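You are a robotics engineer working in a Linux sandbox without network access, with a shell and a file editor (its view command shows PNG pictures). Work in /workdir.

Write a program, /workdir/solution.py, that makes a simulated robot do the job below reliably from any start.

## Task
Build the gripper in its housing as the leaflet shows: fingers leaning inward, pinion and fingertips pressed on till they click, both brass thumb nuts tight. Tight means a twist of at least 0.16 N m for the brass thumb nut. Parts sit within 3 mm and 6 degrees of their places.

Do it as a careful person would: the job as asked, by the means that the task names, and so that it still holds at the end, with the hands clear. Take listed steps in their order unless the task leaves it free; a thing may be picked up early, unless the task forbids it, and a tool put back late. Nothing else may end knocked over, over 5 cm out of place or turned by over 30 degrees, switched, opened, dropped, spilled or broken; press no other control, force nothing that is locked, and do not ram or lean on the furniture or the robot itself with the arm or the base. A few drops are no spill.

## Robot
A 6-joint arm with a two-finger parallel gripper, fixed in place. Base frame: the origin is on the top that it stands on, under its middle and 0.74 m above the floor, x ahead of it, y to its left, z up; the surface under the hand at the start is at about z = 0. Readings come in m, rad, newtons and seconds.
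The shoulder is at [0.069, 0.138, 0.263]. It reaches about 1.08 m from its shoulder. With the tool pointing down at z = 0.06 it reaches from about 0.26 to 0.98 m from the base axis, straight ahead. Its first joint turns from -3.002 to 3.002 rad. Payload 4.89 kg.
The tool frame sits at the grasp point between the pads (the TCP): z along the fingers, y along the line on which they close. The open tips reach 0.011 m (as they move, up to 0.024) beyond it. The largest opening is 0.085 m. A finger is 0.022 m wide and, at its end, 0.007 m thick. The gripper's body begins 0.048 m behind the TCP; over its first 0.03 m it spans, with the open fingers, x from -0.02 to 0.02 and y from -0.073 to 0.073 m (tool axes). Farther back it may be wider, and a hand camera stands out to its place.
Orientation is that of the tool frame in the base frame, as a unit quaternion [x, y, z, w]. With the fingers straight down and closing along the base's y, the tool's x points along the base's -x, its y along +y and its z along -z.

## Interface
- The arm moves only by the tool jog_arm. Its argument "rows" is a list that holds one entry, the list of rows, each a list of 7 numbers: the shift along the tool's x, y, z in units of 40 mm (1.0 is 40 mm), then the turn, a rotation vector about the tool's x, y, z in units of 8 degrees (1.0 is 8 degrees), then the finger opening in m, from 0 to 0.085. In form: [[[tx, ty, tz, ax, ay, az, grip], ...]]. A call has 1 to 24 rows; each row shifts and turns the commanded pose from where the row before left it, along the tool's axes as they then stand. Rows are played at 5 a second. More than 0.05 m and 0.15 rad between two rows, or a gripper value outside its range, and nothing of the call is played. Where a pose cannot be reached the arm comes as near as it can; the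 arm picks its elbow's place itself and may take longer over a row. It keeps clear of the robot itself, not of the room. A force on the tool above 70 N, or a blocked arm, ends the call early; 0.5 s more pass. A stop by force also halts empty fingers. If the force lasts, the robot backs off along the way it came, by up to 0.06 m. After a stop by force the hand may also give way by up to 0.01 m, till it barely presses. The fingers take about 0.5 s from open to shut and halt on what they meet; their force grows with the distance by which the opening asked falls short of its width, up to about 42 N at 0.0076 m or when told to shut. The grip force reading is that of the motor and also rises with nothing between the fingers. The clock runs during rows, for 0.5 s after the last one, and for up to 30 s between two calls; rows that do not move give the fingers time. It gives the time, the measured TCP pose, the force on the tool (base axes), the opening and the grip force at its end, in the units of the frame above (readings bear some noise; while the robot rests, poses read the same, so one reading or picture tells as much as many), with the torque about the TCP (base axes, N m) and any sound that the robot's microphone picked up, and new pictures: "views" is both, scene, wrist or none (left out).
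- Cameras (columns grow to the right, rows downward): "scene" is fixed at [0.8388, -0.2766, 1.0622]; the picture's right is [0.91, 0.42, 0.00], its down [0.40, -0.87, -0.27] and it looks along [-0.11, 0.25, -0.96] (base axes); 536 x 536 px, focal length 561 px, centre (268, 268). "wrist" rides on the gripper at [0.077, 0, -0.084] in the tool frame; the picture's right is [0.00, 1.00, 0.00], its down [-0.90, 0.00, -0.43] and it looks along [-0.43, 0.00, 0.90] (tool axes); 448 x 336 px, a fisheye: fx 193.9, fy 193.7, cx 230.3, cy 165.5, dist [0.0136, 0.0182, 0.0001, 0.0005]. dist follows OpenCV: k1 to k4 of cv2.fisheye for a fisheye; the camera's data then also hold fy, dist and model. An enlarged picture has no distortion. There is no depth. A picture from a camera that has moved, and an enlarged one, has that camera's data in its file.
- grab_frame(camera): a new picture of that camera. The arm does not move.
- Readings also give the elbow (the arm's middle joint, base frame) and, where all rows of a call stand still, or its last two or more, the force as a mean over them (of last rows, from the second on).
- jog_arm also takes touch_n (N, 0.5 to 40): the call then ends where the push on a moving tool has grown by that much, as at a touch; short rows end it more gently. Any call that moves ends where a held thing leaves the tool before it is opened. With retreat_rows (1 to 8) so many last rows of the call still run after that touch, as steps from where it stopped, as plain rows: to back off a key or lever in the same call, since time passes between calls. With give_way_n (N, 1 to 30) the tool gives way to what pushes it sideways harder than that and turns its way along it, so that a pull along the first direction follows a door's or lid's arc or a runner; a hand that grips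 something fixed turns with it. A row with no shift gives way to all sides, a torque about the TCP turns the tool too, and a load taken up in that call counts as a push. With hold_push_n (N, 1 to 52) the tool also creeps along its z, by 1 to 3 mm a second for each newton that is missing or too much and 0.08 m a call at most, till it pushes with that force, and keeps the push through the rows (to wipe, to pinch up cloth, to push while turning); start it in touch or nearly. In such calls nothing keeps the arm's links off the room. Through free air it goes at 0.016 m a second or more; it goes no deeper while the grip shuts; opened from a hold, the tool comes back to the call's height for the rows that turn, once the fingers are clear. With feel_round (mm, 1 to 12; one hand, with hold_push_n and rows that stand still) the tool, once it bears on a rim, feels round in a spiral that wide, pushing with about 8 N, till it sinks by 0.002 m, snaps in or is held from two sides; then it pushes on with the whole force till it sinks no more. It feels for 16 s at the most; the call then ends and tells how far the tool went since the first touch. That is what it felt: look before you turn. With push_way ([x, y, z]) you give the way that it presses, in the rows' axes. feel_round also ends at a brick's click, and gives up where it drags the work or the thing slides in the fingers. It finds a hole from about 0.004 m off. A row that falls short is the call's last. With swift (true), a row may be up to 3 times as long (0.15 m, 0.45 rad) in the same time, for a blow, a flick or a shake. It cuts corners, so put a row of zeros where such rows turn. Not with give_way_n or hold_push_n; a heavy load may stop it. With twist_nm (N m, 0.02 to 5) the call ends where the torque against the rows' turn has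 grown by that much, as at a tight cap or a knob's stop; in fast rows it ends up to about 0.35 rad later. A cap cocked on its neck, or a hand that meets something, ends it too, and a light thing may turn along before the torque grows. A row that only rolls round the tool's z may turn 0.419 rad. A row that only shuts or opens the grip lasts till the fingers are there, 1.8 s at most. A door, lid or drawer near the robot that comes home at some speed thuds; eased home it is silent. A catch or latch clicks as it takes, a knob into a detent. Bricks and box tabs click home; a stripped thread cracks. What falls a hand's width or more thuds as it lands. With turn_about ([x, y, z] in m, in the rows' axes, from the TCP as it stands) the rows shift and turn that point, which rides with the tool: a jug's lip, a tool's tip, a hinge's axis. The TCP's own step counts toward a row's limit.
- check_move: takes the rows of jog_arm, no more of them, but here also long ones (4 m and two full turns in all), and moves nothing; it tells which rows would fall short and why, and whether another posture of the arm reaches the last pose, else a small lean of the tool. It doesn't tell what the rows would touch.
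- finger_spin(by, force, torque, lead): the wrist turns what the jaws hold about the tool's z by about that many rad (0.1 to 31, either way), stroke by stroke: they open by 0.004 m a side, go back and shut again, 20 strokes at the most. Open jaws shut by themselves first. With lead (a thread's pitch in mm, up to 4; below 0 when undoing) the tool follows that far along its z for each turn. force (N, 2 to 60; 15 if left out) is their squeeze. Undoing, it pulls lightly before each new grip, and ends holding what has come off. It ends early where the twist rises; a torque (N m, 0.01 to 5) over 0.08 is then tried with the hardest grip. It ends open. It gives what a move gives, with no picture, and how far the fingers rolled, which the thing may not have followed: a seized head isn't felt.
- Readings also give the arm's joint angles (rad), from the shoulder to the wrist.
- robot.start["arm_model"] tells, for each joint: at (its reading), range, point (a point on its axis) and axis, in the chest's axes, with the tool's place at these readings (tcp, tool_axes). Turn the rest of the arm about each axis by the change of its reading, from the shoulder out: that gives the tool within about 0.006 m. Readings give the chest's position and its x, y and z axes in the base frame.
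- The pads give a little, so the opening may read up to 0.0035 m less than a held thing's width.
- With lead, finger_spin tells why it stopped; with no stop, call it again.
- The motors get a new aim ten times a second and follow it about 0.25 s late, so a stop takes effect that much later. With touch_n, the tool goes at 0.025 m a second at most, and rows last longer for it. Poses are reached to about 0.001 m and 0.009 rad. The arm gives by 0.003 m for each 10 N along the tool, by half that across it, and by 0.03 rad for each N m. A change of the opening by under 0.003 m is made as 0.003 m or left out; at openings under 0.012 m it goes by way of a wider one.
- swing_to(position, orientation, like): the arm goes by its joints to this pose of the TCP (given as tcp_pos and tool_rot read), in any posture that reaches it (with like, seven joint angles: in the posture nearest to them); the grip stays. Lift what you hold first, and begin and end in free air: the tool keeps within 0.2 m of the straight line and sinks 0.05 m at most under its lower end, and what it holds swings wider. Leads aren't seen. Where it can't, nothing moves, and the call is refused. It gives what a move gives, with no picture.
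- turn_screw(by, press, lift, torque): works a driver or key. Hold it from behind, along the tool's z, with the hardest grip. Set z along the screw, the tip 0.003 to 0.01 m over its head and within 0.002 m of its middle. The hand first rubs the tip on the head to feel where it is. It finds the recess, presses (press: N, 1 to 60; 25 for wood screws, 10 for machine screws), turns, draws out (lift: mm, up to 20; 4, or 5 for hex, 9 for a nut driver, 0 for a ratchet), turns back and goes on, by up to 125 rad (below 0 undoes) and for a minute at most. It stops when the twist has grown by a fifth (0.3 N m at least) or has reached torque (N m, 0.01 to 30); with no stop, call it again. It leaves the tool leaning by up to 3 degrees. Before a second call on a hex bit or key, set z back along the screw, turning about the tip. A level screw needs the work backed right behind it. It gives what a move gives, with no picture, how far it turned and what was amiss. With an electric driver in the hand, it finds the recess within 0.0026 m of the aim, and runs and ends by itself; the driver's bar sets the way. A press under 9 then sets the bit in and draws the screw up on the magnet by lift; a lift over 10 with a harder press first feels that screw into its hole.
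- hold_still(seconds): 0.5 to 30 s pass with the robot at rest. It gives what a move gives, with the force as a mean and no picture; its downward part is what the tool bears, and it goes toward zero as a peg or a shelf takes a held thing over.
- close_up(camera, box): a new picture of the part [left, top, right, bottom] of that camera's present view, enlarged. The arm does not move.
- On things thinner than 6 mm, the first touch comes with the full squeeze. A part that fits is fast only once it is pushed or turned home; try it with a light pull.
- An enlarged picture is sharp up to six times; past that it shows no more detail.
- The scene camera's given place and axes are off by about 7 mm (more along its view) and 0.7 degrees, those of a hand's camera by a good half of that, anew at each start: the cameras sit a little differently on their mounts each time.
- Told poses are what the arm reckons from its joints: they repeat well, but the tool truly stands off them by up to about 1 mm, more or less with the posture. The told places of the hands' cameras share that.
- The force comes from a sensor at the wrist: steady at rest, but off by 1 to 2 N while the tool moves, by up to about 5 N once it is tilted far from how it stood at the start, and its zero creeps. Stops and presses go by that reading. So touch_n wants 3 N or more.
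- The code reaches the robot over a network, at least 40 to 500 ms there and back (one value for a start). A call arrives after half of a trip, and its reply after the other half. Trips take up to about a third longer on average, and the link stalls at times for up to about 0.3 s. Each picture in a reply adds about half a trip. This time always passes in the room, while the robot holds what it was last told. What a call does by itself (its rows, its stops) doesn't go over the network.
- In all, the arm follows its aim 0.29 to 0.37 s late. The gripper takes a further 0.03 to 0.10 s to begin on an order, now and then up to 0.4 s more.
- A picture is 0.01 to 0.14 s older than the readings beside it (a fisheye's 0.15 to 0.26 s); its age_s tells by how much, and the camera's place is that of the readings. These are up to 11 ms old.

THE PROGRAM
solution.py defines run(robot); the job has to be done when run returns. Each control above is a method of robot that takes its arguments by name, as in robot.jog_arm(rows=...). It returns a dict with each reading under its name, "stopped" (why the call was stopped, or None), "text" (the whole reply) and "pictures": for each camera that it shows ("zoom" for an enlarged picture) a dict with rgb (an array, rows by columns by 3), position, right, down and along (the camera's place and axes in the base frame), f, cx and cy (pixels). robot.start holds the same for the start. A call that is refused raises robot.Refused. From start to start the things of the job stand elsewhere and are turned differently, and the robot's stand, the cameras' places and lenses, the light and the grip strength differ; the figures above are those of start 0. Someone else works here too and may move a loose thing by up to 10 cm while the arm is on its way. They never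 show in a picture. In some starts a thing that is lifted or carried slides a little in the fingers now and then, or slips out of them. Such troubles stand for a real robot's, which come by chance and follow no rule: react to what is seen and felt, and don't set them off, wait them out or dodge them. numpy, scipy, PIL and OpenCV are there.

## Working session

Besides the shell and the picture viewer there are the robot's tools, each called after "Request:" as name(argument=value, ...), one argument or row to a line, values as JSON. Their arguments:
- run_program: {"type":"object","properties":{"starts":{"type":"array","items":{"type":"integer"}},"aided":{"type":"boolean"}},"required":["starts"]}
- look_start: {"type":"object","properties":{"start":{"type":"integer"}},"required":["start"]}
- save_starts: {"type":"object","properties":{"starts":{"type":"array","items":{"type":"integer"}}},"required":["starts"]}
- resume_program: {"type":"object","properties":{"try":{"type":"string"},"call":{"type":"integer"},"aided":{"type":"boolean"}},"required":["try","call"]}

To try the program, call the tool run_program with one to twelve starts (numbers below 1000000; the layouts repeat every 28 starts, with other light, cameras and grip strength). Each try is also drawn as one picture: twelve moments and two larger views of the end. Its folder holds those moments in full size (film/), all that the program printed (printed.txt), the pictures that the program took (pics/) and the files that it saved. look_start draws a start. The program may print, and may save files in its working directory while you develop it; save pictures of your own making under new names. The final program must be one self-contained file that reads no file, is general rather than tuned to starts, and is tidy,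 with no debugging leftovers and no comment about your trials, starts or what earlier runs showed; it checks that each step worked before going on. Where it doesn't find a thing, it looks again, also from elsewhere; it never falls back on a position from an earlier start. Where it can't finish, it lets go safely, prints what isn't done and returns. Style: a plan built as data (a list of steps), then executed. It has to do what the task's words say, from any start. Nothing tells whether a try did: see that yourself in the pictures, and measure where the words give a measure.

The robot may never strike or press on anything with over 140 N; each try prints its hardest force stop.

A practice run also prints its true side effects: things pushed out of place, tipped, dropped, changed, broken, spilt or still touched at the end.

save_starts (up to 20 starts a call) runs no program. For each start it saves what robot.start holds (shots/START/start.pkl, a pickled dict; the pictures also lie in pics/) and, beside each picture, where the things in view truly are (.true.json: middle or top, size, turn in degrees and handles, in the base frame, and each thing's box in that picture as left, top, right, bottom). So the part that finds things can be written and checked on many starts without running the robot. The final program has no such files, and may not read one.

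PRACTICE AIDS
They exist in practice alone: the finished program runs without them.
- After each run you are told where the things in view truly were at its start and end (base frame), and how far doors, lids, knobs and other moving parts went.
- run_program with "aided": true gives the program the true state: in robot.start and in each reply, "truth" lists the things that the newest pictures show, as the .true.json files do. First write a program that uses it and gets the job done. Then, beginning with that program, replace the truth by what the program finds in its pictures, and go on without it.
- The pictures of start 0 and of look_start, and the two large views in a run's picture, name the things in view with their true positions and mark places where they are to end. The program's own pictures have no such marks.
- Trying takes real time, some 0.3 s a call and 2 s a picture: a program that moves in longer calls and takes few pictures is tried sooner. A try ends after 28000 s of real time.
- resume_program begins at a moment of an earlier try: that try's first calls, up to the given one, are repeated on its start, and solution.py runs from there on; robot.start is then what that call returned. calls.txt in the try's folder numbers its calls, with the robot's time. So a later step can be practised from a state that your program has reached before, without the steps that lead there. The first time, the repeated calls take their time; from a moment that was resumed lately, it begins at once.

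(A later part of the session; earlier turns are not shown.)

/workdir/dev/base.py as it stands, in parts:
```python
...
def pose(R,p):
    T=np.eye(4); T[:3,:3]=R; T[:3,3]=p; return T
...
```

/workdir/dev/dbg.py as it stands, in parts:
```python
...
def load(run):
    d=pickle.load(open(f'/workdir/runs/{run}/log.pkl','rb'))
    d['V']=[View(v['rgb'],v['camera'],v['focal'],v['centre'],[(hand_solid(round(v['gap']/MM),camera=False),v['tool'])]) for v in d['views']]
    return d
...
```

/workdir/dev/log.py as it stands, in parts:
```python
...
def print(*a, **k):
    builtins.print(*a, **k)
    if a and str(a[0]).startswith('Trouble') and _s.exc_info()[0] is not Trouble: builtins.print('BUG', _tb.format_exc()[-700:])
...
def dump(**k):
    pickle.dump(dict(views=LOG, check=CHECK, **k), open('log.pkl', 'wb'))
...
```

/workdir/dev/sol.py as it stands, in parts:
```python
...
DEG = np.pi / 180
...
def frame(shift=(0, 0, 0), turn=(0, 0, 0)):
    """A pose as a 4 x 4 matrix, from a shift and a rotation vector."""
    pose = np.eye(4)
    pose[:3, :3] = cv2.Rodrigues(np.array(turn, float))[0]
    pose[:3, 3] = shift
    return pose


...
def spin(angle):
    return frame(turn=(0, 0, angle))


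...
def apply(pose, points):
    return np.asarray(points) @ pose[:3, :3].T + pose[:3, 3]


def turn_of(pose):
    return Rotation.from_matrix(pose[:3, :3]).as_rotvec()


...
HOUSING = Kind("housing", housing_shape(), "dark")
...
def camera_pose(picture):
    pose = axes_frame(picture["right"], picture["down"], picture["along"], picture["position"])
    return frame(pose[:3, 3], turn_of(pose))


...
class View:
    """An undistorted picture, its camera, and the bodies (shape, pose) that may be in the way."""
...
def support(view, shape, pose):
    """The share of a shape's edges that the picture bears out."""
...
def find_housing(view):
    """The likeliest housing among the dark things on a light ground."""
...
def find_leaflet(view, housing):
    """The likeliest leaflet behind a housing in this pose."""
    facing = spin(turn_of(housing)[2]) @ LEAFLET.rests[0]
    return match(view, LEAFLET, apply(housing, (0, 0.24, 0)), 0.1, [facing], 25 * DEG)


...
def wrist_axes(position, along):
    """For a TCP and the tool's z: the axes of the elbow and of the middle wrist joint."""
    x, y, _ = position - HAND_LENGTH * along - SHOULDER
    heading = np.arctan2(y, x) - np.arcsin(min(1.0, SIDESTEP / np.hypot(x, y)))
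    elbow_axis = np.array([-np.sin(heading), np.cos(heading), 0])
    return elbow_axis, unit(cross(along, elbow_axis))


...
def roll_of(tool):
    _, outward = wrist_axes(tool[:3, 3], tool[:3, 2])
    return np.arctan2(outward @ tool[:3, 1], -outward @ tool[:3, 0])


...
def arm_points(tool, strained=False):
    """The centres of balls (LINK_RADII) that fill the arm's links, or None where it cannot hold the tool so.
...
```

```bash
cd /workdir && cat runs/047_start78/calls.txt; ls runs/047_start78/pics; cat src/40_body.py src/60_room.py
```

```text
1 0.2 s grab_frame
2 5.7 s grab_frame
3 11.2 s jog_arm
000_scene.json
000_scene.png
000_wrist.json
000_wrist.png
001_scene.json
001_scene.png
002_scene.json
002_scene.png
# ---------------------------------------------------------------- the robot's body

SHOULDER = np.array([0.06, 0, 0.263])
UPPER_ARM, FOREARM, SIDESTEP, WRIST_LINK, HAND_LENGTH = 0.425, 0.392, 0.134, 0.1, 0.242
UPPER_ARM_SIDESTEP = 0.158
LINK_RADII = np.linspace([0.06, 0.06, 0.06, 0.05, 0.05, 0.05], [0.06, 0.06, 0.05, 0.05, 0.05, 0.045], 7).ravel()
ROLL_LIMIT = 3.0
HEADING_LIMIT = 1.88    # farther round, the arm meets the mast on its stand
BEND_LIMIT = 2.55       # with the wrist bent farther, the hand meets the forearm
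WIDEST = 0.085


def finger_reach(opening):
    """How far beyond the TCP the fingers end; they swing forward as they close."""
    return (np.sqrt(57 ** 2 - (opening / MM / 2 - 6) ** 2) - 32.8) * MM


@lru_cache
def hand_solid(opening_mm, camera=True):
    """Pads, their backings, knuckles, links, body and camera, in the tool frame."""
    end = finger_reach(opening_mm * MM) / MM
    pieces = [box(-38, 38, -38, 38, -180, -86), box(-20, 20, -38, 38, -86, -50), box(-57, -32, -15, 15, -125, -86)]
    if camera:
        pieces.append(box(38, 99, -15, 15, -125, -86))
    for s in (1, -1):
        face, back, knuckle = (s * (opening_mm / 2 + y) for y in (0, 6.5, 33))
        pieces += [box(-11, 11, face, back, end - 37.5, end - 2.5) + rect(-8.5, 8.5, face, back, end),
                   box(-7.5, 7.5, back, back + s * 6.5, end - 39, end - 14)
                   + rect(-7.5, 7.5, back, back + s * 4, end - 6),
                   box(-14, 14, face, knuckle, end - 60, end - 38) + rect(-14, 14, s * 20, s * 71, -70),
                   rect(-19.5, 19.5, face, face + s * 13, end - 40) + rect(-19.5, 19.5, 0, s * 25, -60),
                   box(-14, 14, 0, s * 71, -93, -66)]
    return Solid(pieces)


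def wrist_axes(position, along):
    """For a TCP and the tool's z: the axes of the elbow and of the middle wrist joint."""
    x, y, _ = position - HAND_LENGTH * along - SHOULDER
    heading = np.arctan2(y, x) - np.arcsin(min(1.0, SIDESTEP / np.hypot(x, y)))
    elbow_axis = np.array([-np.sin(heading), np.cos(heading), 0])
    return elbow_axis, unit(cross(along, elbow_axis))


def rolled(position, along, roll):
    """The tool's pose with its last joint at this angle."""
    _, outward = wrist_axes(position, along)
    return axes_frame(-outward, cross(outward, along), along, position) @ spin(roll)


def roll_of(tool):
    _, outward = wrist_axes(tool[:3, 3], tool[:3, 2])
    return np.arctan2(outward @ tool[:3, 1], -outward @ tool[:3, 0])


def tilt_of(pose):
    """The angle between a pose's z and the vertical, whichever way it points."""
    return np.arccos(min(1.0, abs(pose[2, 2])))


def arm_points(tool, strained=False):
    """The centres of balls (LINK_RADII) that fill the arm's links, or None where it cannot hold the tool so.

    Unless it may be strained, the arm keeps a little of its reach and of its last joint's range to spare.
    """
    elbow_axis, outward = wrist_axes(tool[:3, 3], tool[:3, 2])
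    wrist = tool[:3, 3] - HAND_LENGTH * tool[:3, 2]
    bend = wrist - WRIST_LINK * outward
    span = bend - SIDESTEP * elbow_axis - SHOULDER
    length = norm(span)
    spare = 1 * MM if strained else 6 * MM
    if not 0.195 + spare < length < UPPER_ARM + FOREARM - spare or abs(roll_of(tool)) > ROLL_LIMIT - 10 * spare:
        return None
    if elbow_axis[1] < np.cos(HEADING_LIMIT) or tool[:3, 2] @ elbow_axis < np.cos(BEND_LIMIT):
        return None
    ahead = (UPPER_ARM ** 2 - FOREARM ** 2 + length ** 2) / (2 * length)
    elbow = SHOULDER + (ahead * span + np.sqrt(UPPER_ARM ** 2 - ahead ** 2) * cross(span, elbow_axis)) / length
    aside = UPPER_ARM_SIDESTEP * elbow_axis
    chain = np.array([SHOULDER + aside, elbow + aside, elbow, SHOULDER + span, bend, wrist,
                      wrist + 0.06 * tool[:3, 2]])
    return np.linspace(chain[:-1], chain[1:], 7).reshape(-1, 3)


def line(start, end, step=0.035, turn=0.13):
    """Poses on the straight way between two, with the last joint kept within its range."""
    rolls, lean = (roll_of(start), roll_of(end)), swing(start[:3, 2], end[:3, 2])
    distance, angle = apart(start, end)
    if abs(rolls[1] - rolls[0]) > 1:
        angle = max(angle, abs(rolls[1] - rolls[0]))
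    for count in range(int(max(distance / step, angle / turn)) + 1, 200, 2):
        poses = [rolled(start[:3, 3] + share * (end - start)[:3, 3],
                        frame(turn=share * lean)[:3, :3] @ start[:3, 2],
                        rolls[0] + share * (rolls[1] - rolls[0]))
                 for share in np.linspace(0, 1, count + 1)]
        if all(apart(a, b)[1] < 0.145 for a, b in zip(poses, poses[1:])):
            break
    return poses[1:]


# ---------------------------------------------------------------- keeping clear

HOVER = 0.05        # the hand waits this high over a part
CRUISE = 0.075      # on long ways it passes over the tallest part, wherever that may be
DOUBT = 0.06        # the hand's outline is less sure by this much for each metre behind the TCP


def lowest_of(solid, poses, doubt=0.0):
    """The height of a solid's lowest point in one pose or several, less the doubt for each metre behind its origin."""
    heights = poses[..., 2, :3] @ solid.corners.T - doubt * np.maximum(-solid.corners[:, 2], 0)
    return heights.min(-1) + poses[..., 2, 3]


class Room:
    """The bench and the bodies (shape, pose) on it, for telling where the arm may go.

    Barred are the tool's poses that it could not get to, although they seemed free.
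    """

    def __init__(self, housing, bodies, barred=()):
        self.housing, self.table, self.barred = housing, housing[2, 3], barred
        self.margin = 0.0
        self.backward = unit(housing[:3, 1] * (1, 1, 0))
        # A robot that stands close to the wall may come as near to it as its own shoulder must.
        self.wall = max(self.backward @ housing[:3, 3] + WALL,
                        self.backward @ SHOULDER + UPPER_ARM_SIDESTEP + LINK_RADII[0] + MM)
        self.bodies = [*bodies, (NEXT_KIT, housing), (STAND, np.eye(4))]
        self.points = np.vstack([apply(pose, shape.cloud) for shape, pose in self.bodies])
        self.owners = np.repeat(range(len(self.bodies)), [len(shape.cloud) for shape, _ in self.bodies])
        self.tree = KDTree(self.points)

    def with_margin(self, margin):
        """The same room, in which the hand wants so much more space, and more still when it leans."""
        room = copy(self)
        room.margin = margin
        return room

    def bars(self, tool):
        return any(distance < 8 * MM and angle < 8 * DEG for distance, angle in map(partial(apart, tool), self.barred))

    def gap_to(self, solid, pose, doubt=0.0):
        """The free space round a solid, up to 3 cm, less the doubt for each metre behind its origin."""
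        near = self.tree.query_ball_point(apply(pose, solid.middle), solid.radius + 0.03)
        local = apply(inv(pose), self.points[near])
        local = local[((local > solid.corners.min(0) - 0.04) & (local < solid.corners.max(0) + 0.04)).all(1)]
        gap = np.min(solid.distance(local) - doubt * np.maximum(-local[:, 2], 0), initial=0.03)
        if 0 < gap < 0.012:
            corners = apply(pose, solid.corners)
            distances, nearest = self.tree.query(corners, distance_upper_bound=0.012)
            for owner in np.unique(self.owners[nearest[distances < 0.012]]):
                shape, place = self.bodies[owner]
                gap = min(gap, shape.distance(apply(inv(place), corners)).min())
        return gap

    def height_of(self, solid, pose, doubt=0.0):
        return lowest_of(solid, pose, doubt) - self.table

    def wall_gap(self, tool):
        links = arm_points(tool, strained=True)
        if links is None:
            return -1.0
        hand = apply(tool, hand_solid(round(WIDEST / MM)).corners)
        return self.wall - max((links @ self.backward + LINK_RADII).max(), (hand @ self.backward).max() + 0.01)

    def clearance(self, tool, opening, load=None, least_wall_gap=0.0, strained=False):
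        """The least free space round the arm, the hand and its load; below zero where it cannot go."""
        links, hand = arm_points(tool, strained), hand_solid(round(opening / MM))
        if links is None or self.wall_gap(tool) < least_wall_gap:
            return -1.0
        links_free = np.minimum(self.tree.query(links, distance_upper_bound=0.1)[0], links[:, 2] - self.table)
        gaps = [(links_free - LINK_RADII).min() - 0.01, self.height_of(hand, tool, DOUBT),
                self.gap_to(hand, tool, DOUBT) - self.margin * (1 + 2 * tilt_of(tool))]
        if load:
            gaps += [gap(load.kind.shape, tool @ load.pose) for gap in (self.gap_to, self.height_of)]
        return min(gaps)

    def clear_down_to(self, tool, openings):
        """The least free space round the hand as it comes straight down to this pose."""
        least = np.inf
        for height, opening in product((0, HOVER, HOVER / 2), openings):
            least = min(least, self.clearance(raised(tool, height), opening))
            if least < 0:
                break
        return least

    def way_up(self, tool, opening, load):
        """The poses by which to lift a load; one that lies under the housing's edge is first drawn out."""
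        shape, poses = load.kind.shape, [raised(tool, 4 * MM)]
        outward = frame(5 * MM * unit((tool - self.housing)[:3, 3] * (1, 1, 0)))

        def is_overhung(pose):
            points = apply(inv(self.housing) @ pose @ load.pose, shape.cloud)
            return any(HOUSING.shape.distance(points + up * EZ).min() < 7 * MM for up in np.arange(0.02, 0.09, 0.01))

        on_table = self.height_of(shape, tool @ load.pose) < 3 * MM
        while on_table and is_overhung(poses[-1]) and self.clearance(outward @ poses[-1], opening, load) > MM:
            poses.append(outward @ poses[-1])
        return [poses[0], poses[-1], raised(poses[-1], HOVER)] if poses[1:] else [raised(tool, HOVER)]

    def plain_route(self, start, goal, opening, load):
        """The lowest clear way up, across and down, as poses; None where there is none."""
        free = partial(self.clearance, opening=opening, load=load, strained=True,
                       least_wall_gap=np.clip(self.wall_gap(start), -0.03, -3 * MM))

        def clear(poses, needed):
            return all(free(pose) >= needed for pose in poses)

        least = np.clip(min(free(start), free(goal)) - MM, -5 * MM, 15 * MM)
        lowest = max(start[2, 3], goal[2, 3])
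        if apart(start, goal)[0] > 0.08:
            hanging = apply(start @ load.pose, load.kind.shape.corners)[:, 2].min() if load else start[2, 3] - 0.025
            lowest = max(lowest, self.table + CRUISE + start[2, 3] - hanging)
        for across, height in product(sorted({15 * MM, least})[::-1], np.arange(lowest, max(lowest, 0.4) + 0.01, 0.02)):
            corners = [start, *(within_reach(raised(end, height - end[2, 3])) for end in (start, goal)), goal]
            legs = [line(a, b) if max(apart(a, b)) > 1e-4 else [] for a, b in zip(corners, corners[1:])]
            if clear(legs[1], across) and clear(legs[0] + legs[2], min(least, 5 * MM)):
                return [pose for leg in legs for pose in leg + leg[-1:]]
        return None

    def route(self, start, goal, opening, load=None):
        """A clear way, if need be by first stretching the arm out ahead."""
        poses = self.plain_route(start, goal, opening, load)
        if poses is not None:
            return poses
        elbow_axis, _ = wrist_axes(start[:3, 3], start[:3, 2])
        ahead = 0.5 * cross(elbow_axis, EZ) + SIDESTEP * elbow_axis + 0.08 * EZ
        for turn in sorted(np.arange(-40, 41, 2) * DEG, key=abs):
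            via = rolled(SHOULDER + apply(spin(turn), ahead), -EZ, roll_of(start))
            first = self.plain_route(start, via, opening, load)
            second = first and self.plain_route(via, goal, opening, load)
            if second:
                return first + second
        return None


def within_reach(tool):
    """The pose, drawn in toward the shoulder as far as the arm needs."""
    inward = unit((SHOULDER - tool[:3, 3]) * (1, 1, 0))
    nearer = (frame(shift * inward) @ tool for shift in np.arange(0, 0.2, 0.01))
    return next((pose for pose in nearer if arm_points(pose) is not None), tool)
```

View /workdir/runs/047_start78/film.png

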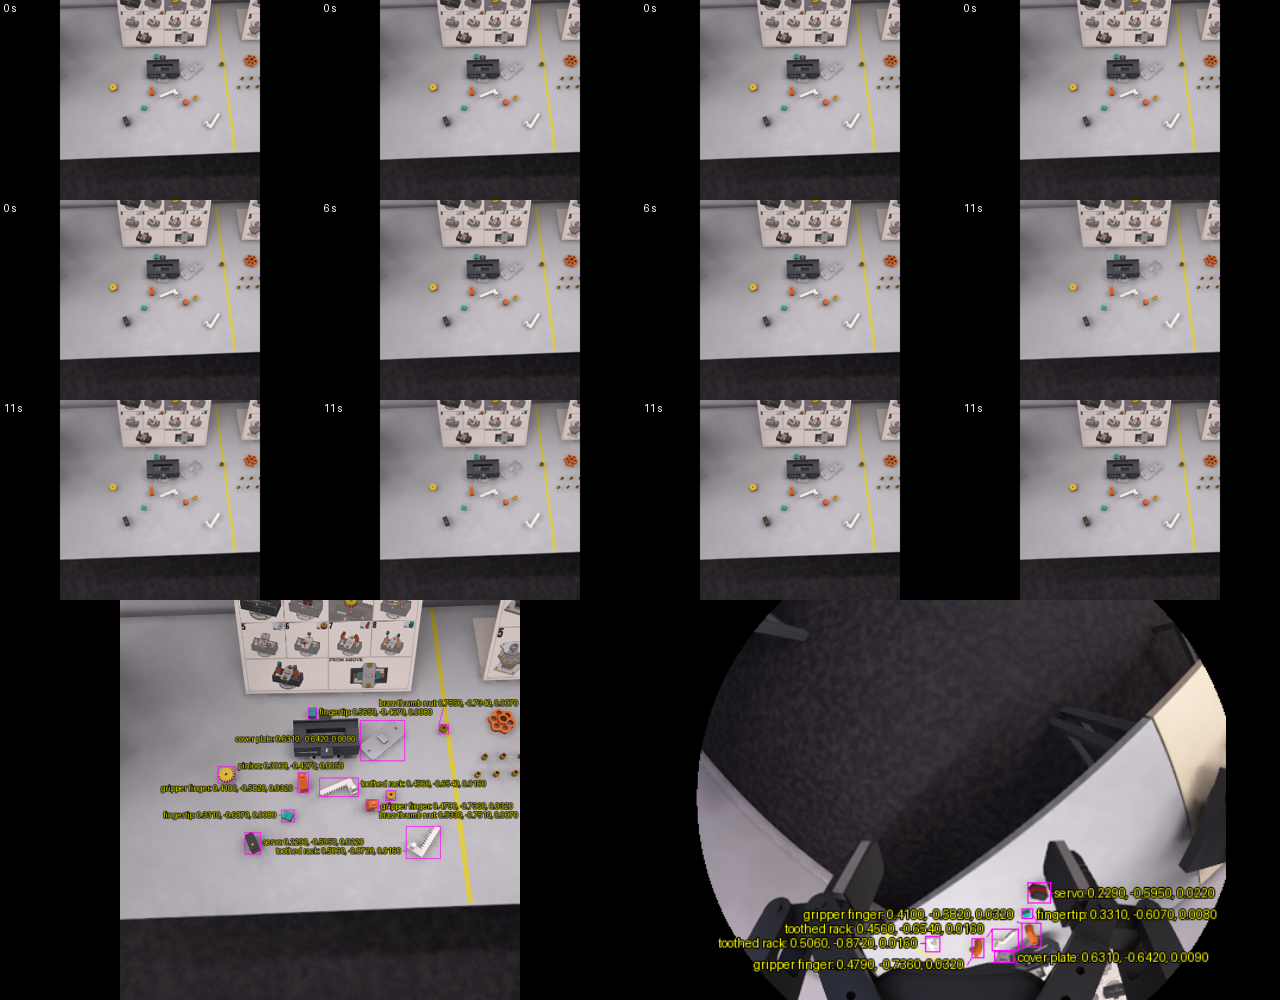

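```bash
cd /workdir/dev && python - <<'EOF'
from dbg import *
for s in range(28):
    st=pickle.load(open(f'/workdir/shots/{s}/start.pkl','rb'))
    tool=frame(st['tcp_pos'],Rotation.from_quat(st['tool_rot']).as_rotvec())
    ax,_=wrist_axes(tool[:3,3],tool[:3,2])
    print(s,np.array(st['tcp_pos']),np.array(st['joint angles']),'roll %.2f heading %.2f'%(roll_of(tool),np.arctan2(-ax[0],ax[1])),arm_points(tool,True) is not None)
d=pickle.load(open('/workdir/runs/047_start78/log.pkl','rb')); print(d['H'],d['L'])
EOF
cat /workdir/runs/047_start78/pics/000_wrist.json | head -c 600
```

```text
0 [0.43 0.11 0.37] [-0.07 -0.29  0.    2.01  1.72  1.57 -0.07] roll -0.06 heading -0.06 True
1 [ 0.29 -0.36  0.36] [-1.33 -0.19  0.    1.96  1.77  1.57 -1.33] roll -1.33 heading -1.33 True
2 [ 0.49 -0.11  0.36] [-0.55 -0.15  0.    1.93  1.78  1.57 -0.55] roll -0.55 heading -0.55 True
3 [0.33 0.21 0.34] [ 0.24 -0.42  0.    2.18  1.76  1.57  0.24] roll 0.24 heading 0.24 True
4 [ 0.11 -0.47  0.32] [-1.75 -0.04  0.    1.93  1.9   1.57 -1.74] roll -1.74 heading -1.75 True
5 [0.51 0.06 0.36] [-0.16 -0.11  0.    1.9   1.79  1.57 -0.16] roll -0.16 heading -0.16 True
6 [ 0.01 -0.53  0.36] [-1.92  0.07  0.    1.72  1.79  1.57 -1.92] roll -1.91 heading -1.91 False
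7 [ 0.58 -0.14  0.38] [-0.51  0.09  0.    1.63  1.73  1.57 -0.51] roll -0.51 heading -0.51 True
8 [ 0.55 -0.32  0.32] [-0.81  0.23  0.    1.64  1.88  1.57 -0.81] roll -0.81 heading -0.81 True
9 [ 0.29 -0.39  0.32] [-1.33 -0.09  0.    1.98  1.89  1.57 -1.33] roll -1.34 heading -1.34 True
10 [ 0.26 -0.58  0.29] [-1.47  0.32  0.    1.61  1.93  1.57 -1.47] roll -1.47 heading -1.47 True
11 [ 0.44 -0.04  0.29] [-0.47 -0.25  0.    2.21  1.96  1.57 -0.47] roll -0.47 heading -0.47 True
12 [ 0.56 -0.26  0.28] [-0.72  0.2   0.    1.78  1.98  1.57 -0.72] roll -0.72 heading -0.72 True
13 [ 0.31 -0.43  0.34] [-1.32  0.01  0.    1.85  1.85  1.57 -1.32] roll -1.32 heading -1.32 True
14 [ 0.45 -0.11  0.31] [-0.62 -0.21  0.    2.12  1.91  1.57 -0.62] roll -0.62 heading -0.62 True
15 [ 0.34 -0.37  0.28] [-1.21 -0.03  0.    2.03  2.    1.57 -1.21] roll -1.21 heading -1.21 True
16 [0.35 0.43 0.34] [0.71 0.05 0.   1.79 1.84 1.57 0.71] roll 0.71 heading 0.71 True
17 [0.36 0.42 0.38] [0.69 0.02 0.   1.72 1.74 1.57 0.68] roll 0.68 heading 0.69 True
18 [ 0.54 -0.28  0.29] [-0.78  0.17  0.    1.78  1.95  1.57 -0.78] roll -0.78 heading -0.78 True
19 [ 0.47 -0.41  0.35] [-1.02  0.19  0.    1.61  1.81  1.57 -1.02] roll -1.02 heading -1.02 True
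20 [0.61 0.1  0.34] [-0.07  0.16  0.    1.68  1.83  1.57 -0.07] roll -0.07 heading -0.07 True
21 [0.24 0.49 0.3 ] [0.96 0.09 0.   1.85 1.95 1.57 0.96] roll 0.96 heading 0.96 True
22 [ 0.52 -0.1   0.29] [-0.51 -0.02  0.    1.99  1.97  1.57 -0.5 ] roll -0.50 heading -0.51 True
23 [0.13 0.06 0.35] [ 0.23 -0.72  0.    2.26  0.98  1.97 -0.02] roll -0.02 heading 0.23 True
24 [0.45 0.1  0.36] [-0.1  -0.27  0.    2.01  1.75  1.57 -0.1 ] roll -0.09 heading -0.09 True
25 [ 0.54 -0.09  0.3 ] [-0.46  0.02  0.    1.92  1.94  1.57 -0.46] roll -0.46 heading -0.46 True
26 [0.38 0.42 0.33] [0.66 0.07 0.   1.79 1.86 1.57 0.66] roll 0.66 heading 0.66 True
27 [0.38 0.5  0.34] [0.78 0.23 0.   1.57 1.8  1.57 0.78] roll 0.77 heading 0.77 True
[[ 0.7   0.71 -0.    0.53]
 [-0.71  0.7   0.   -0.55]
 [ 0.    0.    1.   -0.  ]
 [ 0.    0.    0.    1.  ]] [[ 0.7   0.72  0.    0.65]
 [-0.72  0.7   0.   -0.46]
 [-0.   -0.    1.    0.  ]
 [ 0.    0.    0.    1.  ]]
{"position": [-0.1983, -0.7658, 0.3418], "right": [-0.0011, 1.0, -0.0023], "down": [0.9024, 0.002, 0.4311], "along": [0.4311, -0.0016, -0.9024], "f": 193.9, "cx": 230.3, "cy": 165.5, "fy": 193.7, "dist": [0.0136, 0.0182, 0.0001, 0.0005], "model": "fisheye", "age_s": 0.186}
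```

Request:
save_starts(
  starts=[78,920,921,922,923,924,925,926,927,928,929,930,931,932,933,934,935,936,937,938],
)

```text
shots/78: start.pkl, pics/000_scene.true.json, pics/000_wrist.true.json
shots/920: start.pkl, pics/000_scene.true.json, pics/000_wrist.true.json
shots/921: start.pkl, pics/000_scene.true.json, pics/000_wrist.true.json
shots/922: start.pkl, pics/000_scene.true.json, pics/000_wrist.true.json
shots/923: start.pkl, pics/000_scene.true.json, pics/000_wrist.true.json
shots/924: start.pkl, pics/000_scene.true.json, pics/000_wrist.true.json
shots/925: start.pkl, pics/000_scene.true.json, pics/000_wrist.true.json
shots/926: start.pkl, pics/000_scene.true.json, pics/000_wrist.true.json
shots/927: start.pkl, pics/000_scene.true.json, pics/000_wrist.true.json
shots/928: start.pkl, pics/000_scene.true.json, pics/000_wrist.true.json
shots/929: start.pkl, pics/000_scene.true.json, pics/000_wrist.true.json
shots/930: start.pkl, pics/000_scene.true.json, pics/000_wrist.true.json
shots/931: start.pkl, pics/000_scene.true.json, pics/000_wrist.true.json
shots/932: start.pkl, pics/000_scene.true.json, pics/000_wrist.true.json
shots/933: start.pkl, pics/000_scene.true.json, pics/000_wrist.true.json
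shots/934: start.pkl, pics/000_scene.true.json, pics/000_wrist.true.json
shots/935: start.pkl, pics/000_scene.true.json, pics/000_wrist.true.json
shots/936: start.pkl, pics/000_scene.true.json, pics/000_wrist.true.json
shots/937: start.pkl, pics/000_scene.true.json, pics/000_wrist.true.json
shots/938: start.pkl, pics/000_scene.true.json, pics/000_wrist.true.json
```

Request:
save_starts(
  starts=[939,940,941,942,943,944,945,946,947,948,949,950,951,952,953,954,955,956,957,958],
)

```text
shots/939: start.pkl, pics/000_scene.true.json, pics/000_wrist.true.json
shots/940: start.pkl, pics/000_scene.true.json, pics/000_wrist.true.json
shots/941: start.pkl, pics/000_scene.true.json, pics/000_wrist.true.json
shots/942: start.pkl, pics/000_scene.true.json, pics/000_wrist.true.json
shots/943: start.pkl, pics/000_scene.true.json, pics/000_wrist.true.json
shots/944: start.pkl, pics/000_scene.true.json, pics/000_wrist.true.json
shots/945: start.pkl, pics/000_scene.true.json, pics/000_wrist.true.json
shots/946: start.pkl, pics/000_scene.true.json, pics/000_wrist.true.json
shots/947: start.pkl, pics/000_scene.true.json, pics/000_wrist.true.json
shots/948: start.pkl, pics/000_scene.true.json, pics/000_wrist.true.json
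shots/949: start.pkl, pics/000_scene.true.json, pics/000_wrist.true.json
shots/950: start.pkl, pics/000_scene.true.json, pics/000_wrist.true.json
shots/951: start.pkl, pics/000_scene.true.json, pics/000_wrist.true.json
shots/952: start.pkl, pics/000_scene.true.json, pics/000_wrist.true.json
shots/953: start.pkl, pics/000_scene.true.json, pics/000_wrist.true.json
shots/954: start.pkl, pics/000_scene.true.json, pics/000_wrist.true.json
shots/955: start.pkl, pics/000_scene.true.json, pics/000_wrist.true.json
shots/956: start.pkl, pics/000_scene.true.json, pics/000_wrist.true.json
shots/957: start.pkl, pics/000_scene.true.json, pics/000_wrist.true.json
shots/958: start.pkl, pics/000_scene.true.json, pics/000_wrist.true.json
```

Request:
save_starts(
  starts=[959,960,961,962,963,964,965,966,967,968,969,970,971,972,973,974,975,976,977,978],
)

```text
shots/959: start.pkl, pics/000_scene.true.json, pics/000_wrist.true.json
shots/960: start.pkl, pics/000_scene.true.json, pics/000_wrist.true.json
shots/961: start.pkl, pics/000_scene.true.json, pics/000_wrist.true.json
shots/962: start.pkl, pics/000_scene.true.json, pics/000_wrist.true.json
shots/963: start.pkl, pics/000_scene.true.json, pics/000_wrist.true.json
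shots/964: start.pkl, pics/000_scene.true.json, pics/000_wrist.true.json
shots/965: start.pkl, pics/000_scene.true.json, pics/000_wrist.true.json
shots/966: start.pkl, pics/000_scene.true.json, pics/000_wrist.true.json
shots/967: start.pkl, pics/000_scene.true.json, pics/000_wrist.true.json
shots/968: start.pkl, pics/000_scene.true.json, pics/000_wrist.true.json
shots/969: start.pkl, pics/000_scene.true.json, pics/000_wrist.true.json
shots/970: start.pkl, pics/000_scene.true.json, pics/000_wrist.true.json
shots/971: start.pkl, pics/000_scene.true.json, pics/000_wrist.true.json
shots/972: start.pkl, pics/000_scene.true.json, pics/000_wrist.true.json
shots/973: start.pkl, pics/000_scene.true.json, pics/000_wrist.true.json
shots/974: start.pkl, pics/000_scene.true.json, pics/000_wrist.true.json
shots/975: start.pkl, pics/000_scene.true.json, pics/000_wrist.true.json
shots/976: start.pkl, pics/000_scene.true.json, pics/000_wrist.true.json
shots/977: start.pkl, pics/000_scene.true.json, pics/000_wrist.true.json
shots/978: start.pkl, pics/000_scene.true.json, pics/000_wrist.true.json
```

```bash
cd /workdir/dev && cat > t41.py <<'EOF'
from dbg import *
import os
out={}
ids=sorted(int(x) for x in os.listdir('/workdir/shots'))
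for s in sorted(ids,key=lambda s:(s%28,s)):
    st=pickle.load(open(f'/workdir/shots/{s}/start.pkl','rb'))
    tool=frame(st['tcp_pos'],Rotation.from_quat(st['tool_rot']).as_rotvec())
    ax,_=wrist_axes(tool[:3,3],tool[:3,2])
    p=st['pictures']['scene']; v=View(p['rgb'],camera_pose(p),p['f'],(p['cx'],p['cy']))
    h=find_housing(v)
    ways=[(pose,find_leaflet(v,pose)) for pose in (h.pose,h.pose@spin(np.pi))]
    merits=[support(v,HOUSING.shape,pose)+l.support for pose,l in ways]
    h.pose,l=ways[np.argmax(merits)]
    out[s]=(h.pose,l.pose,h.support,l.support,tool)
    print(s%28,s,np.array(st['tcp_pos']),np.array(st['joint angles']),'OK ' if arm_points(tool,True) is not None else 'BAD','H',h.pose[:2,3],'%.0f q %.2f %.2f'%(turn_of(h.pose)[2]/DEG,h.support,l.support),'base in H',apply(inv(h.pose),(0,0,0))[:2],flush=True)
pickle.dump(out,open('HLall.pkl','wb'))
EOF
timeout 570 python t41.py
```

```text
0 0 [0.43 0.11 0.37] [-0.07 -0.29  0.    2.01  1.72  1.57 -0.07] OK  H [ 0.76 -0.03] 1 q 0.66 0.29 base in H [-0.76  0.04]
0 924 [ 0.64 -0.08  0.33] [-0.36  0.22  0.    1.61  1.83  1.57 -0.36] OK  H [ 0.75 -0.  ] 0 q 0.53 0.26 base in H [-0.75  0.01]
0 952 [0.64 0.04 0.33] [-0.16  0.21  0.    1.63  1.84  1.57 -0.16] OK  H [ 0.77 -0.03] -0 q 0.54 0.50 base in H [-0.77  0.03]
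1 1 [ 0.29 -0.36  0.36] [-1.33 -0.19  0.    1.96  1.77  1.57 -1.33] OK  H [ 0.66 -0.34] -44 q 0.62 0.35 base in H [-0.71 -0.21]
1 925 [0.48 0.1  0.37] [-0.09 -0.17  0.    1.93  1.76  1.57 -0.09] OK  H [ 0.66 -0.33] -45 q 0.63 0.36 base in H [-0.7  -0.23]
1 953 [0.49 0.04 0.28] [-0.22 -0.12  0.    2.13  2.01  1.57 -0.22] OK  H [ 0.66 -0.34] -45 q 0.69 0.46 base in H [-0.71 -0.23]
2 2 [ 0.49 -0.11  0.36] [-0.55 -0.15  0.    1.93  1.78  1.57 -0.55] OK  H [0.66 0.33] -135 q 0.75 0.32 base in H [ 0.7  -0.24]
2 926 [0.55 0.01 0.31] [-0.25  0.01  0.    1.91  1.92  1.57 -0.25] OK  H [0.65 0.31] -135 q 0.51 0.27 base in H [ 0.68 -0.23]
2 954 [ 0.6  -0.04  0.3 ] [-0.33  0.15  0.    1.8   1.95  1.57 -0.33] OK  H [0.65 0.33] -135 q 0.68 0.35 base in H [ 0.69 -0.23]
3 3 [0.33 0.21 0.34] [ 0.24 -0.42  0.    2.18  1.76  1.57  0.24] OK  H [ 0.75 -0.12] -0 q 0.62 0.36 base in H [-0.75  0.12]
3 927 [ 0.29 -0.48  0.34] [-1.37  0.09  0.    1.73  1.83  1.57 -1.37] OK  H [ 0.77 -0.13] 1 q 0.65 0.32 base in H [-0.77  0.14]
3 955 [0.63 0.07 0.33] [-0.11  0.19  0.    1.67  1.85  1.57 -0.11] OK  H [ 0.75 -0.12] 1 q 0.64 0.32 base in H [-0.75  0.13]
4 4 [ 0.11 -0.47  0.32] [-1.75 -0.04  0.    1.93  1.9   1.57 -1.74] OK  H [ 0.65 -0.42] -45 q 0.66 0.46 base in H [-0.76 -0.17]
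4 900 [ 0.42 -0.25  0.29] [-0.92 -0.11  0.    2.09  1.98  1.57 -0.92] OK  H [ 0.67 -0.43] -45 q 0.63 0.41 base in H [-0.78 -0.17]
4 928 [ 0.35 -0.52  0.32] [-1.3   0.26  0.    1.61  1.86  1.57 -1.3 ] OK  H [ 0.67 -0.41] -46 q 0.59 0.43 base in H [-0.76 -0.19]
4 956 [ 0.54 -0.07  0.31] [-0.43 -0.02  0.    1.93  1.92  1.57 -0.43] OK  H [ 0.66 -0.41] -45 q 0.65 0.34 base in H [-0.75 -0.18]
5 5 [0.51 0.06 0.36] [-0.16 -0.11  0.    1.9   1.79  1.57 -0.16] OK  H [0.71 0.13] -1 q 0.65 0.50 base in H [-0.71 -0.14]
5 901 [0.54 0.03 0.33] [-0.21 -0.03  0.    1.92  1.88  1.57 -0.21] OK  H [0.7  0.13] -0 q 0.65 0.45 base in H [-0.7  -0.14]
5 929 [0.52 0.05 0.35] [-0.18 -0.1   0.    1.91  1.81  1.57 -0.18] OK  H [0.71 0.13] 0 q 0.70 0.40 base in H [-0.71 -0.12]
5 957 [0.35 0.34 0.38] [ 0.56 -0.15  0.    1.88  1.73  1.57  0.56] OK  H [0.71 0.12] 0 q 0.67 0.49 base in H [-0.71 -0.12]
6 6 [ 0.01 -0.53  0.36] [-1.92  0.07  0.    1.72  1.79  1.57 -1.92] BAD H [ 0.23 -0.71] -90 q 0.53 0.44 base in H [-0.71 -0.23]
6 902 [ 0.12 -0.46  0.31] [-1.74 -0.06  0.    1.99  1.93  1.57 -1.74] OK  H [ 0.22 -0.69] -90 q 0.66 0.30 base in H [-0.69 -0.21]
6 930 [ 0.1  -0.48  0.38] [-1.77 -0.06  0.    1.79  1.73  1.57 -1.77] OK  H [ 0.22 -0.71] -90 q 0.64 0.35 base in H [-0.71 -0.22]
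6 958 [ 0.3  -0.34  0.36] [-1.29 -0.23  0.    1.99  1.76  1.57 -1.29] OK  H [ 0.23 -0.7 ] -90 q 0.63 0.37 base in H [-0.7  -0.23]
7 7 [ 0.58 -0.14  0.38] [-0.51  0.09  0.    1.63  1.73  1.57 -0.51] OK  H [ 0.68 -0.39] -45 q 0.60 0.35 base in H [-0.75 -0.2 ]
7 903 [0.5  0.1  0.36] [-0.07 -0.12  0.    1.9   1.78  1.57 -0.07] OK  H [ 0.67 -0.41] -45 q 0.64 0.41 base in H [-0.76 -0.18]
7 931 [ 0.4  -0.36  0.28] [-1.09  0.07  0.    1.95  2.01  1.57 -1.09] OK  H [ 0.67 -0.4 ] -45 q 0.64 0.36 base in H [-0.75 -0.19]
7 959 [ 0.28 -0.36  0.3 ] [-1.34 -0.16  0.    2.09  1.93  1.57 -1.34] OK  H [ 0.66 -0.42] -45 q 0.70 0.35 base in H [-0.77 -0.17]
8 8 [ 0.55 -0.32  0.32] [-0.81  0.23  0.    1.64  1.88  1.57 -0.81] OK  H [0.72 0.03] -1 q 0.67 0.44 base in H [-0.72 -0.04]
8 904 [0.53 0.17 0.29] [0.07 0.04 0.   1.94 1.98 1.57 0.07] OK  H [0.71 0.03] -0 q 0.67 0.45 base in H [-0.71 -0.03]
8 932 [ 0.46 -0.2   0.28] [-0.76 -0.07  0.    2.08  2.01  1.57 -0.76] OK  H [0.72 0.04] 0 q 0.62 0.42 base in H [-0.72 -0.04]
8 960 [0.48 0.   0.28] [-0.32 -0.14  0.    2.14  2.    1.57 -0.32] OK  H [0.71 0.02] -0 q 0.60 0.42 base in H [-0.71 -0.02]
9 9 [ 0.29 -0.39  0.32] [-1.33 -0.09  0.    1.98  1.89  1.57 -1.33] OK  H [ 0.59 -0.42] -45 q 0.64 0.43 base in H [-0.71 -0.12]
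9 905 [ 0.24 -0.44  0.36] [-1.47 -0.05  0.    1.85  1.79  1.57 -1.47] OK  H [ 0.58 -0.41] -45 q 0.62 0.32 base in H [-0.7  -0.12]
9 933 [0.43 0.07 0.28] [-0.17 -0.27  0.    2.23  1.97  1.57 -0.17] OK  H [ 0.59 -0.41] -45 q 0.66 0.38 base in H [-0.71 -0.12]
9 961 [ 0.54 -0.12  0.28] [-0.52  0.04  0.    1.97  2.02  1.57 -0.52] OK  H [ 0.6 -0.4] -45 q 0.69 0.43 base in H [-0.71 -0.15]
10 10 [ 0.26 -0.58  0.29] [-1.47  0.32  0.    1.61  1.93  1.57 -1.47] OK  H [ 0.66 -0.34] -45 q 0.54 0.42 base in H [-0.7  -0.23]
10 906 [ 0.48 -0.24  0.35] [-0.79 -0.04  0.    1.86  1.82  1.57 -0.79] OK  H [ 0.66 -0.35] -45 q 0.58 0.38 base in H [-0.72 -0.22]
10 934 [ 0.53 -0.27  0.3 ] [-0.77  0.16  0.    1.79  1.95  1.57 -0.77] OK  H [ 0.66 -0.34] -45 q 0.69 0.35 base in H [-0.71 -0.23]
10 962 [ 0.42 -0.1   0.34] [-0.64 -0.31  0.    2.1   1.79  1.57 -0.64] OK  H [ 0.66 -0.35] -45 q 0.64 0.48 base in H [-0.71 -0.23]
11 11 [ 0.44 -0.04  0.29] [-0.47 -0.25  0.    2.21  1.96  1.57 -0.47] OK  H [ 0.59 -0.48] -45 q 0.66 0.36 base in H [-0.76 -0.07]
11 907 [ 0.22 -0.56  0.3 ] [-1.53  0.24  0.    1.67  1.91  1.57 -1.53] OK  H [ 0.58 -0.5 ] -45 q 0.64 0.38 base in H [-0.76 -0.05]
11 935 [ 0.48 -0.33  0.34] [-0.93  0.09  0.    1.74  1.83  1.57 -0.93] OK  H [ 0.6  -0.48] -45 q 0.64 0.26 base in H [-0.77 -0.08]
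11 963 [ 0.38 -0.22  0.3 ] [-0.96 -0.26  0.    2.18  1.92  1.57 -0.96] OK  H [ 0.58 -0.46] -45 q 0.63 0.52 base in H [-0.73 -0.08]
12 12 [ 0.56 -0.26  0.28] [-0.72  0.2   0.    1.78  1.98  1.57 -0.72] OK  H [ 0.75 -0.13] 0 q 0.67 0.27 base in H [-0.75  0.13]
12 908 [0.5  0.07 0.29] [-0.15 -0.08  0.    2.06  1.99  1.57 -0.15] OK  H [ 0.76 -0.13] -0 q 0.66 0.42 base in H [-0.77  0.12]
12 936 [ 0.41 -0.49  0.38] [-1.18  0.23  0.    1.47  1.7   1.57 -1.18] OK  H [ 0.77 -0.12] 0 q 0.61 0.24 base in H [-0.77  0.12]
12 964 [ 0.33 -0.48  0.32] [-1.3   0.15  0.    1.73  1.89  1.57 -1.3 ] OK  H [ 0.77 -0.11] 0 q 0.65 0.22 base in H [-0.77  0.11]
13 13 [ 0.31 -0.43  0.34] [-1.32  0.01  0.    1.85  1.85  1.57 -1.32] OK  H [ 0.45 -0.57] -44 q 0.63 0.47 base in H [-0.72  0.09]
13 909 [ 0.42 -0.49  0.31] [-1.17  0.29  0.    1.59  1.89  1.57 -1.17] OK  H [ 0.45 -0.57] -45 q 0.60 0.46 base in H [-0.71  0.09]
13 937 [ 0.44 -0.34  0.35] [-0.99  0.04  0.    1.77  1.81  1.57 -0.99] OK  H [ 0.46 -0.55] -45 q 0.69 0.29 base in H [-0.71  0.06]
13 965 [ 0.44 -0.47  0.3 ] [-1.11  0.29  0.    1.61  1.9   1.57 -1.11] OK  H [ 0.46 -0.57] -45 q 0.64 0.34 base in H [-0.73  0.08]
14 14 [ 0.45 -0.11  0.31] [-0.62 -0.21  0.    2.12  1.91  1.57 -0.62] OK  H [ 0.67 -0.34] -45 q 0.65 0.50 base in H [-0.71 -0.23]
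14 910 [0.63 0.08 0.31] [-0.09  0.2   0.    1.7   1.9   1.57 -0.09] OK  H [ 0.68 -0.35] -45 q 0.64 0.51 base in H [-0.73 -0.24]
14 938 [ 0.58 -0.05  0.35] [-0.35  0.07  0.    1.74  1.81  1.57 -0.35] OK  H [ 0.67 -0.34] -45 q 0.67 0.37 base in H [-0.71 -0.23]
14 966 [ 0.44 -0.29  0.35] [-0.93 -0.05  0.    1.88  1.83  1.57 -0.93] OK  H [ 0.67 -0.34] -44 q 0.71 0.38 base in H [-0.71 -0.22]
15 15 [ 0.34 -0.37  0.28] [-1.21 -0.03  0.    2.03  2.    1.57 -1.21] OK  H [ 0.67 -0.42] -45 q 0.63 0.40 base in H [-0.77 -0.19]
15 911 [ 0.35 -0.41  0.33] [-1.22  0.02  0.    1.85  1.87  1.57 -1.22] OK  H [ 0.68 -0.41] -45 q 0.68 0.43 base in H [-0.77 -0.19]
15 939 [ 0.52 -0.26  0.32] [-0.77  0.09  0.    1.8   1.89  1.57 -0.77] OK  H [ 0.67 -0.42] -45 q 0.67 0.34 base in H [-0.77 -0.17]
15 967 [ 0.37 -0.37  0.3 ] [-1.16 -0.02  0.    1.96  1.94  1.57 -1.16] OK  H [ 0.66 -0.4 ] -45 q 0.67 0.45 base in H [-0.75 -0.18]
16 16 [0.35 0.43 0.34] [0.71 0.05 0.   1.79 1.84 1.57 0.71] OK  H [0.27 0.64] -90 q 0.63 0.47 base in H [ 0.64 -0.27]
16 912 [0.4  0.21 0.31] [ 0.21 -0.24  0.    2.12  1.88  1.57  0.21] OK  H [0.3  0.65] -89 q 0.64 0.46 base in H [ 0.64 -0.31]
16 940 [-0.13  0.44  0.3 ] [ 1.7  -0.01  0.    1.96  1.95  1.57  1.7 ] OK  H [0.28 0.61] -90 q 0.68 0.43 base in H [ 0.62 -0.28]
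16 968 [0.29 0.43 0.35] [ 0.8  -0.02  0.    1.85  1.83  1.57  0.8 ] OK  H [0.3  0.65] -90 q 0.69 0.42 base in H [ 0.65 -0.31]
17 17 [0.36 0.42 0.38] [0.69 0.02 0.   1.72 1.74 1.57 0.68] OK  H [0.65 0.33] -135 q 0.66 0.45 base in H [ 0.7  -0.22]
17 913 [0.4  0.35 0.3 ] [0.52 0.01 0.   1.95 1.96 1.57 0.52] OK  H [0.64 0.32] -135 q 0.71 0.35 base in H [ 0.68 -0.23]
17 941 [0.51 0.33 0.35] [0.39 0.13 0.   1.67 1.8  1.57 0.39] OK  H [0.65 0.33] -136 q 0.50 0.46 base in H [ 0.7  -0.21]
17 969 [0.38 0.5  0.32] [0.78 0.26 0.   1.62 1.87 1.57 0.78] OK  H [0.65 0.33] -134 q 0.63 0.38 base in H [ 0.69 -0.24]
18 18 [ 0.54 -0.28  0.29] [-0.78  0.17  0.    1.78  1.95  1.57 -0.78] OK  H [ 0.71 -0.35] -45 q 0.65 0.44 base in H [-0.75 -0.26]
18 914 [ 0.4  -0.34  0.28] [-1.07  0.02  0.    2.    2.02  1.57 -1.07] OK  H [ 0.73 -0.35] -45 q 0.62 0.51 base in H [-0.76 -0.27]
18 942 [ 0.45 -0.13  0.31] [-0.65 -0.18  0.    2.1   1.92  1.57 -0.65] OK  H [ 0.74 -0.34] -45 q 0.49 0.32 base in H [-0.76 -0.28]
18 970 [ 0.36 -0.37  0.38] [-1.18 -0.07  0.    1.81  1.75  1.57 -1.18] OK  H [ 0.72 -0.34] -45 q 0.59 0.43 base in H [-0.75 -0.27]
19 19 [ 0.47 -0.41  0.35] [-1.02  0.19  0.    1.61  1.81  1.57 -1.02] OK  H [ 0.67 -0.36] -45 q 0.64 0.42 base in H [-0.73 -0.23]
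19 915 [ 0.4  -0.41  0.3 ] [-1.13  0.13  0.    1.81  1.94  1.57 -1.13] OK  H [ 0.67 -0.35] -45 q 0.66 0.48 base in H [-0.72 -0.23]
19 943 [ 0.6  -0.17  0.32] [-0.55  0.19  0.    1.7   1.89  1.57 -0.55] OK  H [ 0.67 -0.34] -45 q 0.60 0.36 base in H [-0.71 -0.23]
19 971 [ 0.4  -0.29  0.36] [-1.   -0.13  0.    1.92  1.79  1.57 -1.  ] OK  H [ 0.66 -0.34] -45 q 0.67 0.43 base in H [-0.71 -0.23]
20 20 [0.61 0.1  0.34] [-0.07  0.16  0.    1.68  1.83  1.57 -0.07] OK  H [ 0.74 -0.34] -45 q 0.60 0.43 base in H [-0.76 -0.29]
20 916 [0.54 0.18 0.38] [0.1  0.02 0.   1.72 1.74 1.57 0.1 ] OK  H [ 0.75 -0.34] -45 q 0.61 0.34 base in H [-0.77 -0.29]
20 944 [ 0.46 -0.03  0.35] [-0.42 -0.25  0.    2.02  1.77  1.57 -0.42] OK  H [ 0.73 -0.33] -45 q 0.63 0.42 base in H [-0.75 -0.27]
20 972 [ 0.58 -0.09  0.32] [-0.42  0.09  0.    1.8   1.89  1.57 -0.42] OK  H [ 0.73 -0.32] -45 q 0.65 0.31 base in H [-0.74 -0.28]
21 21 [0.24 0.49 0.3 ] [0.96 0.09 0.   1.85 1.95 1.57 0.96] OK  H [0.23 0.69] -89 q 0.66 0.39 base in H [ 0.69 -0.23]
21 917 [-0.15  0.47  0.35] [1.72 0.04 0.   1.78 1.82 1.57 1.72] OK  H [0.22 0.7 ] -90 q 0.57 0.46 base in H [ 0.7  -0.22]
21 945 [-0.23  0.53  0.29] [1.85 0.28 0.   1.65 1.93 1.57 1.85] OK  H [0.22 0.69] -90 q 0.66 0.53 base in H [ 0.69 -0.22]
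21 973 [0.07 0.5  0.31] [1.29 0.03 0.   1.91 1.93 1.57 1.29] OK  H [0.22 0.69] -91 q 0.66 0.34 base in H [ 0.69 -0.21]
22 22 [ 0.52 -0.1   0.29] [-0.51 -0.02  0.    1.99  1.97  1.57 -0.5 ] OK  H [ 0.52 -0.55] -44 q 0.62 0.53 base in H [-0.75  0.03]
22 78 [-0.12 -0.77  0.26] [-1.97  0.75  0.    1.01  1.76  1.57 -1.97] BAD H [ 0.53 -0.55] -46 q 0.65 0.52 base in H [-0.76  0.01]
22 918 [ 0.49 -0.21  0.38] [-0.73 -0.07  0.    1.81  1.74  1.57 -0.73] OK  H [ 0.53 -0.58] -46 q 0.56 0.45 base in H [-0.78  0.02]
22 946 [-0.01 -0.56  0.33] [-1.94  0.16  0.    1.7   1.86  1.57 -1.94] BAD H [ 0.52 -0.57] -45 q 0.66 0.44 base in H [-0.77  0.03]
22 974 [ 0.36 -0.51  0.31] [-1.26  0.24  0.    1.65  1.89  1.57 -1.26] OK  H [ 0.52 -0.56] -45 q 0.67 0.44 base in H [-0.76  0.04]
23 23 [0.13 0.06 0.35] [ 0.23 -0.72  0.    2.26  0.98  1.97 -0.02] OK  H [ 0.7  -0.16] 0 q 0.67 0.40 base in H [-0.7   0.16]
23 919 [0.13 0.06 0.35] [ 0.23 -0.72  0.    2.26  0.98  1.97 -0.01] OK  H [ 0.71 -0.18] 1 q 0.67 0.37 base in H [-0.71  0.19]
23 947 [0.13 0.06 0.35] [ 0.23 -0.72  0.    2.26  0.98  1.97 -0.01] OK  H [ 0.71 -0.17] 0 q 0.64 0.31 base in H [-0.71  0.18]
23 975 [0.13 0.06 0.35] [ 0.23 -0.72  0.    2.26  0.98  1.97 -0.01] OK  H [ 0.7  -0.18] 0 q 0.64 0.40 base in H [-0.7   0.18]
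24 24 [0.45 0.1  0.36] [-0.1  -0.27  0.    2.01  1.75  1.57 -0.1 ] OK  H [0.76 0.07] 0 q 0.66 0.43 base in H [-0.76 -0.06]
24 920 [0.57 0.16 0.37] [0.05 0.08 0.   1.69 1.77 1.57 0.05] OK  H [0.77 0.07] 0 q 0.62 0.39 base in H [-0.77 -0.07]
24 948 [0.39 0.28 0.31] [ 0.4  -0.13  0.    2.05  1.92  1.57  0.4 ] OK  H [0.77 0.06] -1 q 0.60 0.46 base in H [-0.77 -0.07]
24 976 [0.48 0.19 0.34] [ 0.13 -0.08  0.    1.93  1.85  1.57  0.13] OK  H [0.75 0.09] 0 q 0.64 0.37 base in H [-0.75 -0.09]
25 25 [ 0.54 -0.09  0.3 ] [-0.46  0.02  0.    1.92  1.94  1.57 -0.46] OK  H [ 0.6  -0.41] -45 q 0.67 0.29 base in H [-0.71 -0.14]
25 921 [0.46 0.07 0.34] [-0.16 -0.23  0.    2.04  1.81  1.57 -0.16] OK  H [ 0.58 -0.4 ] -44 q 0.64 0.30 base in H [-0.69 -0.12]
25 949 [ 0.1  -0.57  0.38] [-1.74  0.16  0.    1.56  1.72  1.57 -1.74] OK  H [ 0.59 -0.4 ] -45 q 0.65 0.40 base in H [-0.7  -0.13]
25 977 [ 0.44 -0.18  0.36] [-0.76 -0.2   0.    1.97  1.77  1.57 -0.76] OK  H [ 0.59 -0.42] -45 q 0.67 0.34 base in H [-0.71 -0.12]
26 26 [0.38 0.42 0.33] [0.66 0.07 0.   1.79 1.86 1.57 0.66] OK  H [0.22 0.69] -90 q 0.67 0.42 base in H [ 0.69 -0.23]
26 922 [-0.08  0.56  0.38] [1.58 0.16 0.   1.57 1.74 1.57 1.58] OK  H [0.23 0.69] -90 q 0.65 0.46 base in H [ 0.69 -0.23]
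26 950 [0.14 0.51 0.3 ] [1.16 0.08 0.   1.88 1.96 1.57 1.16] OK  H [0.23 0.69] -90 q 0.64 0.50 base in H [ 0.7  -0.23]
26 978 [0.2  0.45 0.37] [ 0.98 -0.09  0.    1.85  1.77  1.57  0.98] OK  H [0.23 0.69] -90 q 0.67 0.48 base in H [ 0.69 -0.23]
27 27 [0.38 0.5  0.34] [0.78 0.23 0.   1.57 1.8  1.57 0.78] OK  H [0.81 0.23] 0 q 0.71 0.35 base in H [-0.81 -0.23]
27 923 [ 0.62 -0.07  0.3 ] [-0.36  0.19  0.    1.73  1.92  1.57 -0.36] OK  H [0.82 0.23] 0 q 0.68 0.45 base in H [-0.82 -0.23]
27 951 [ 0.48 -0.13  0.37] [-0.61 -0.15  0.    1.9   1.75  1.57 -0.61] OK  H [0.8  0.22] 1 q 0.69 0.45 base in H [-0.8  -0.21]
```

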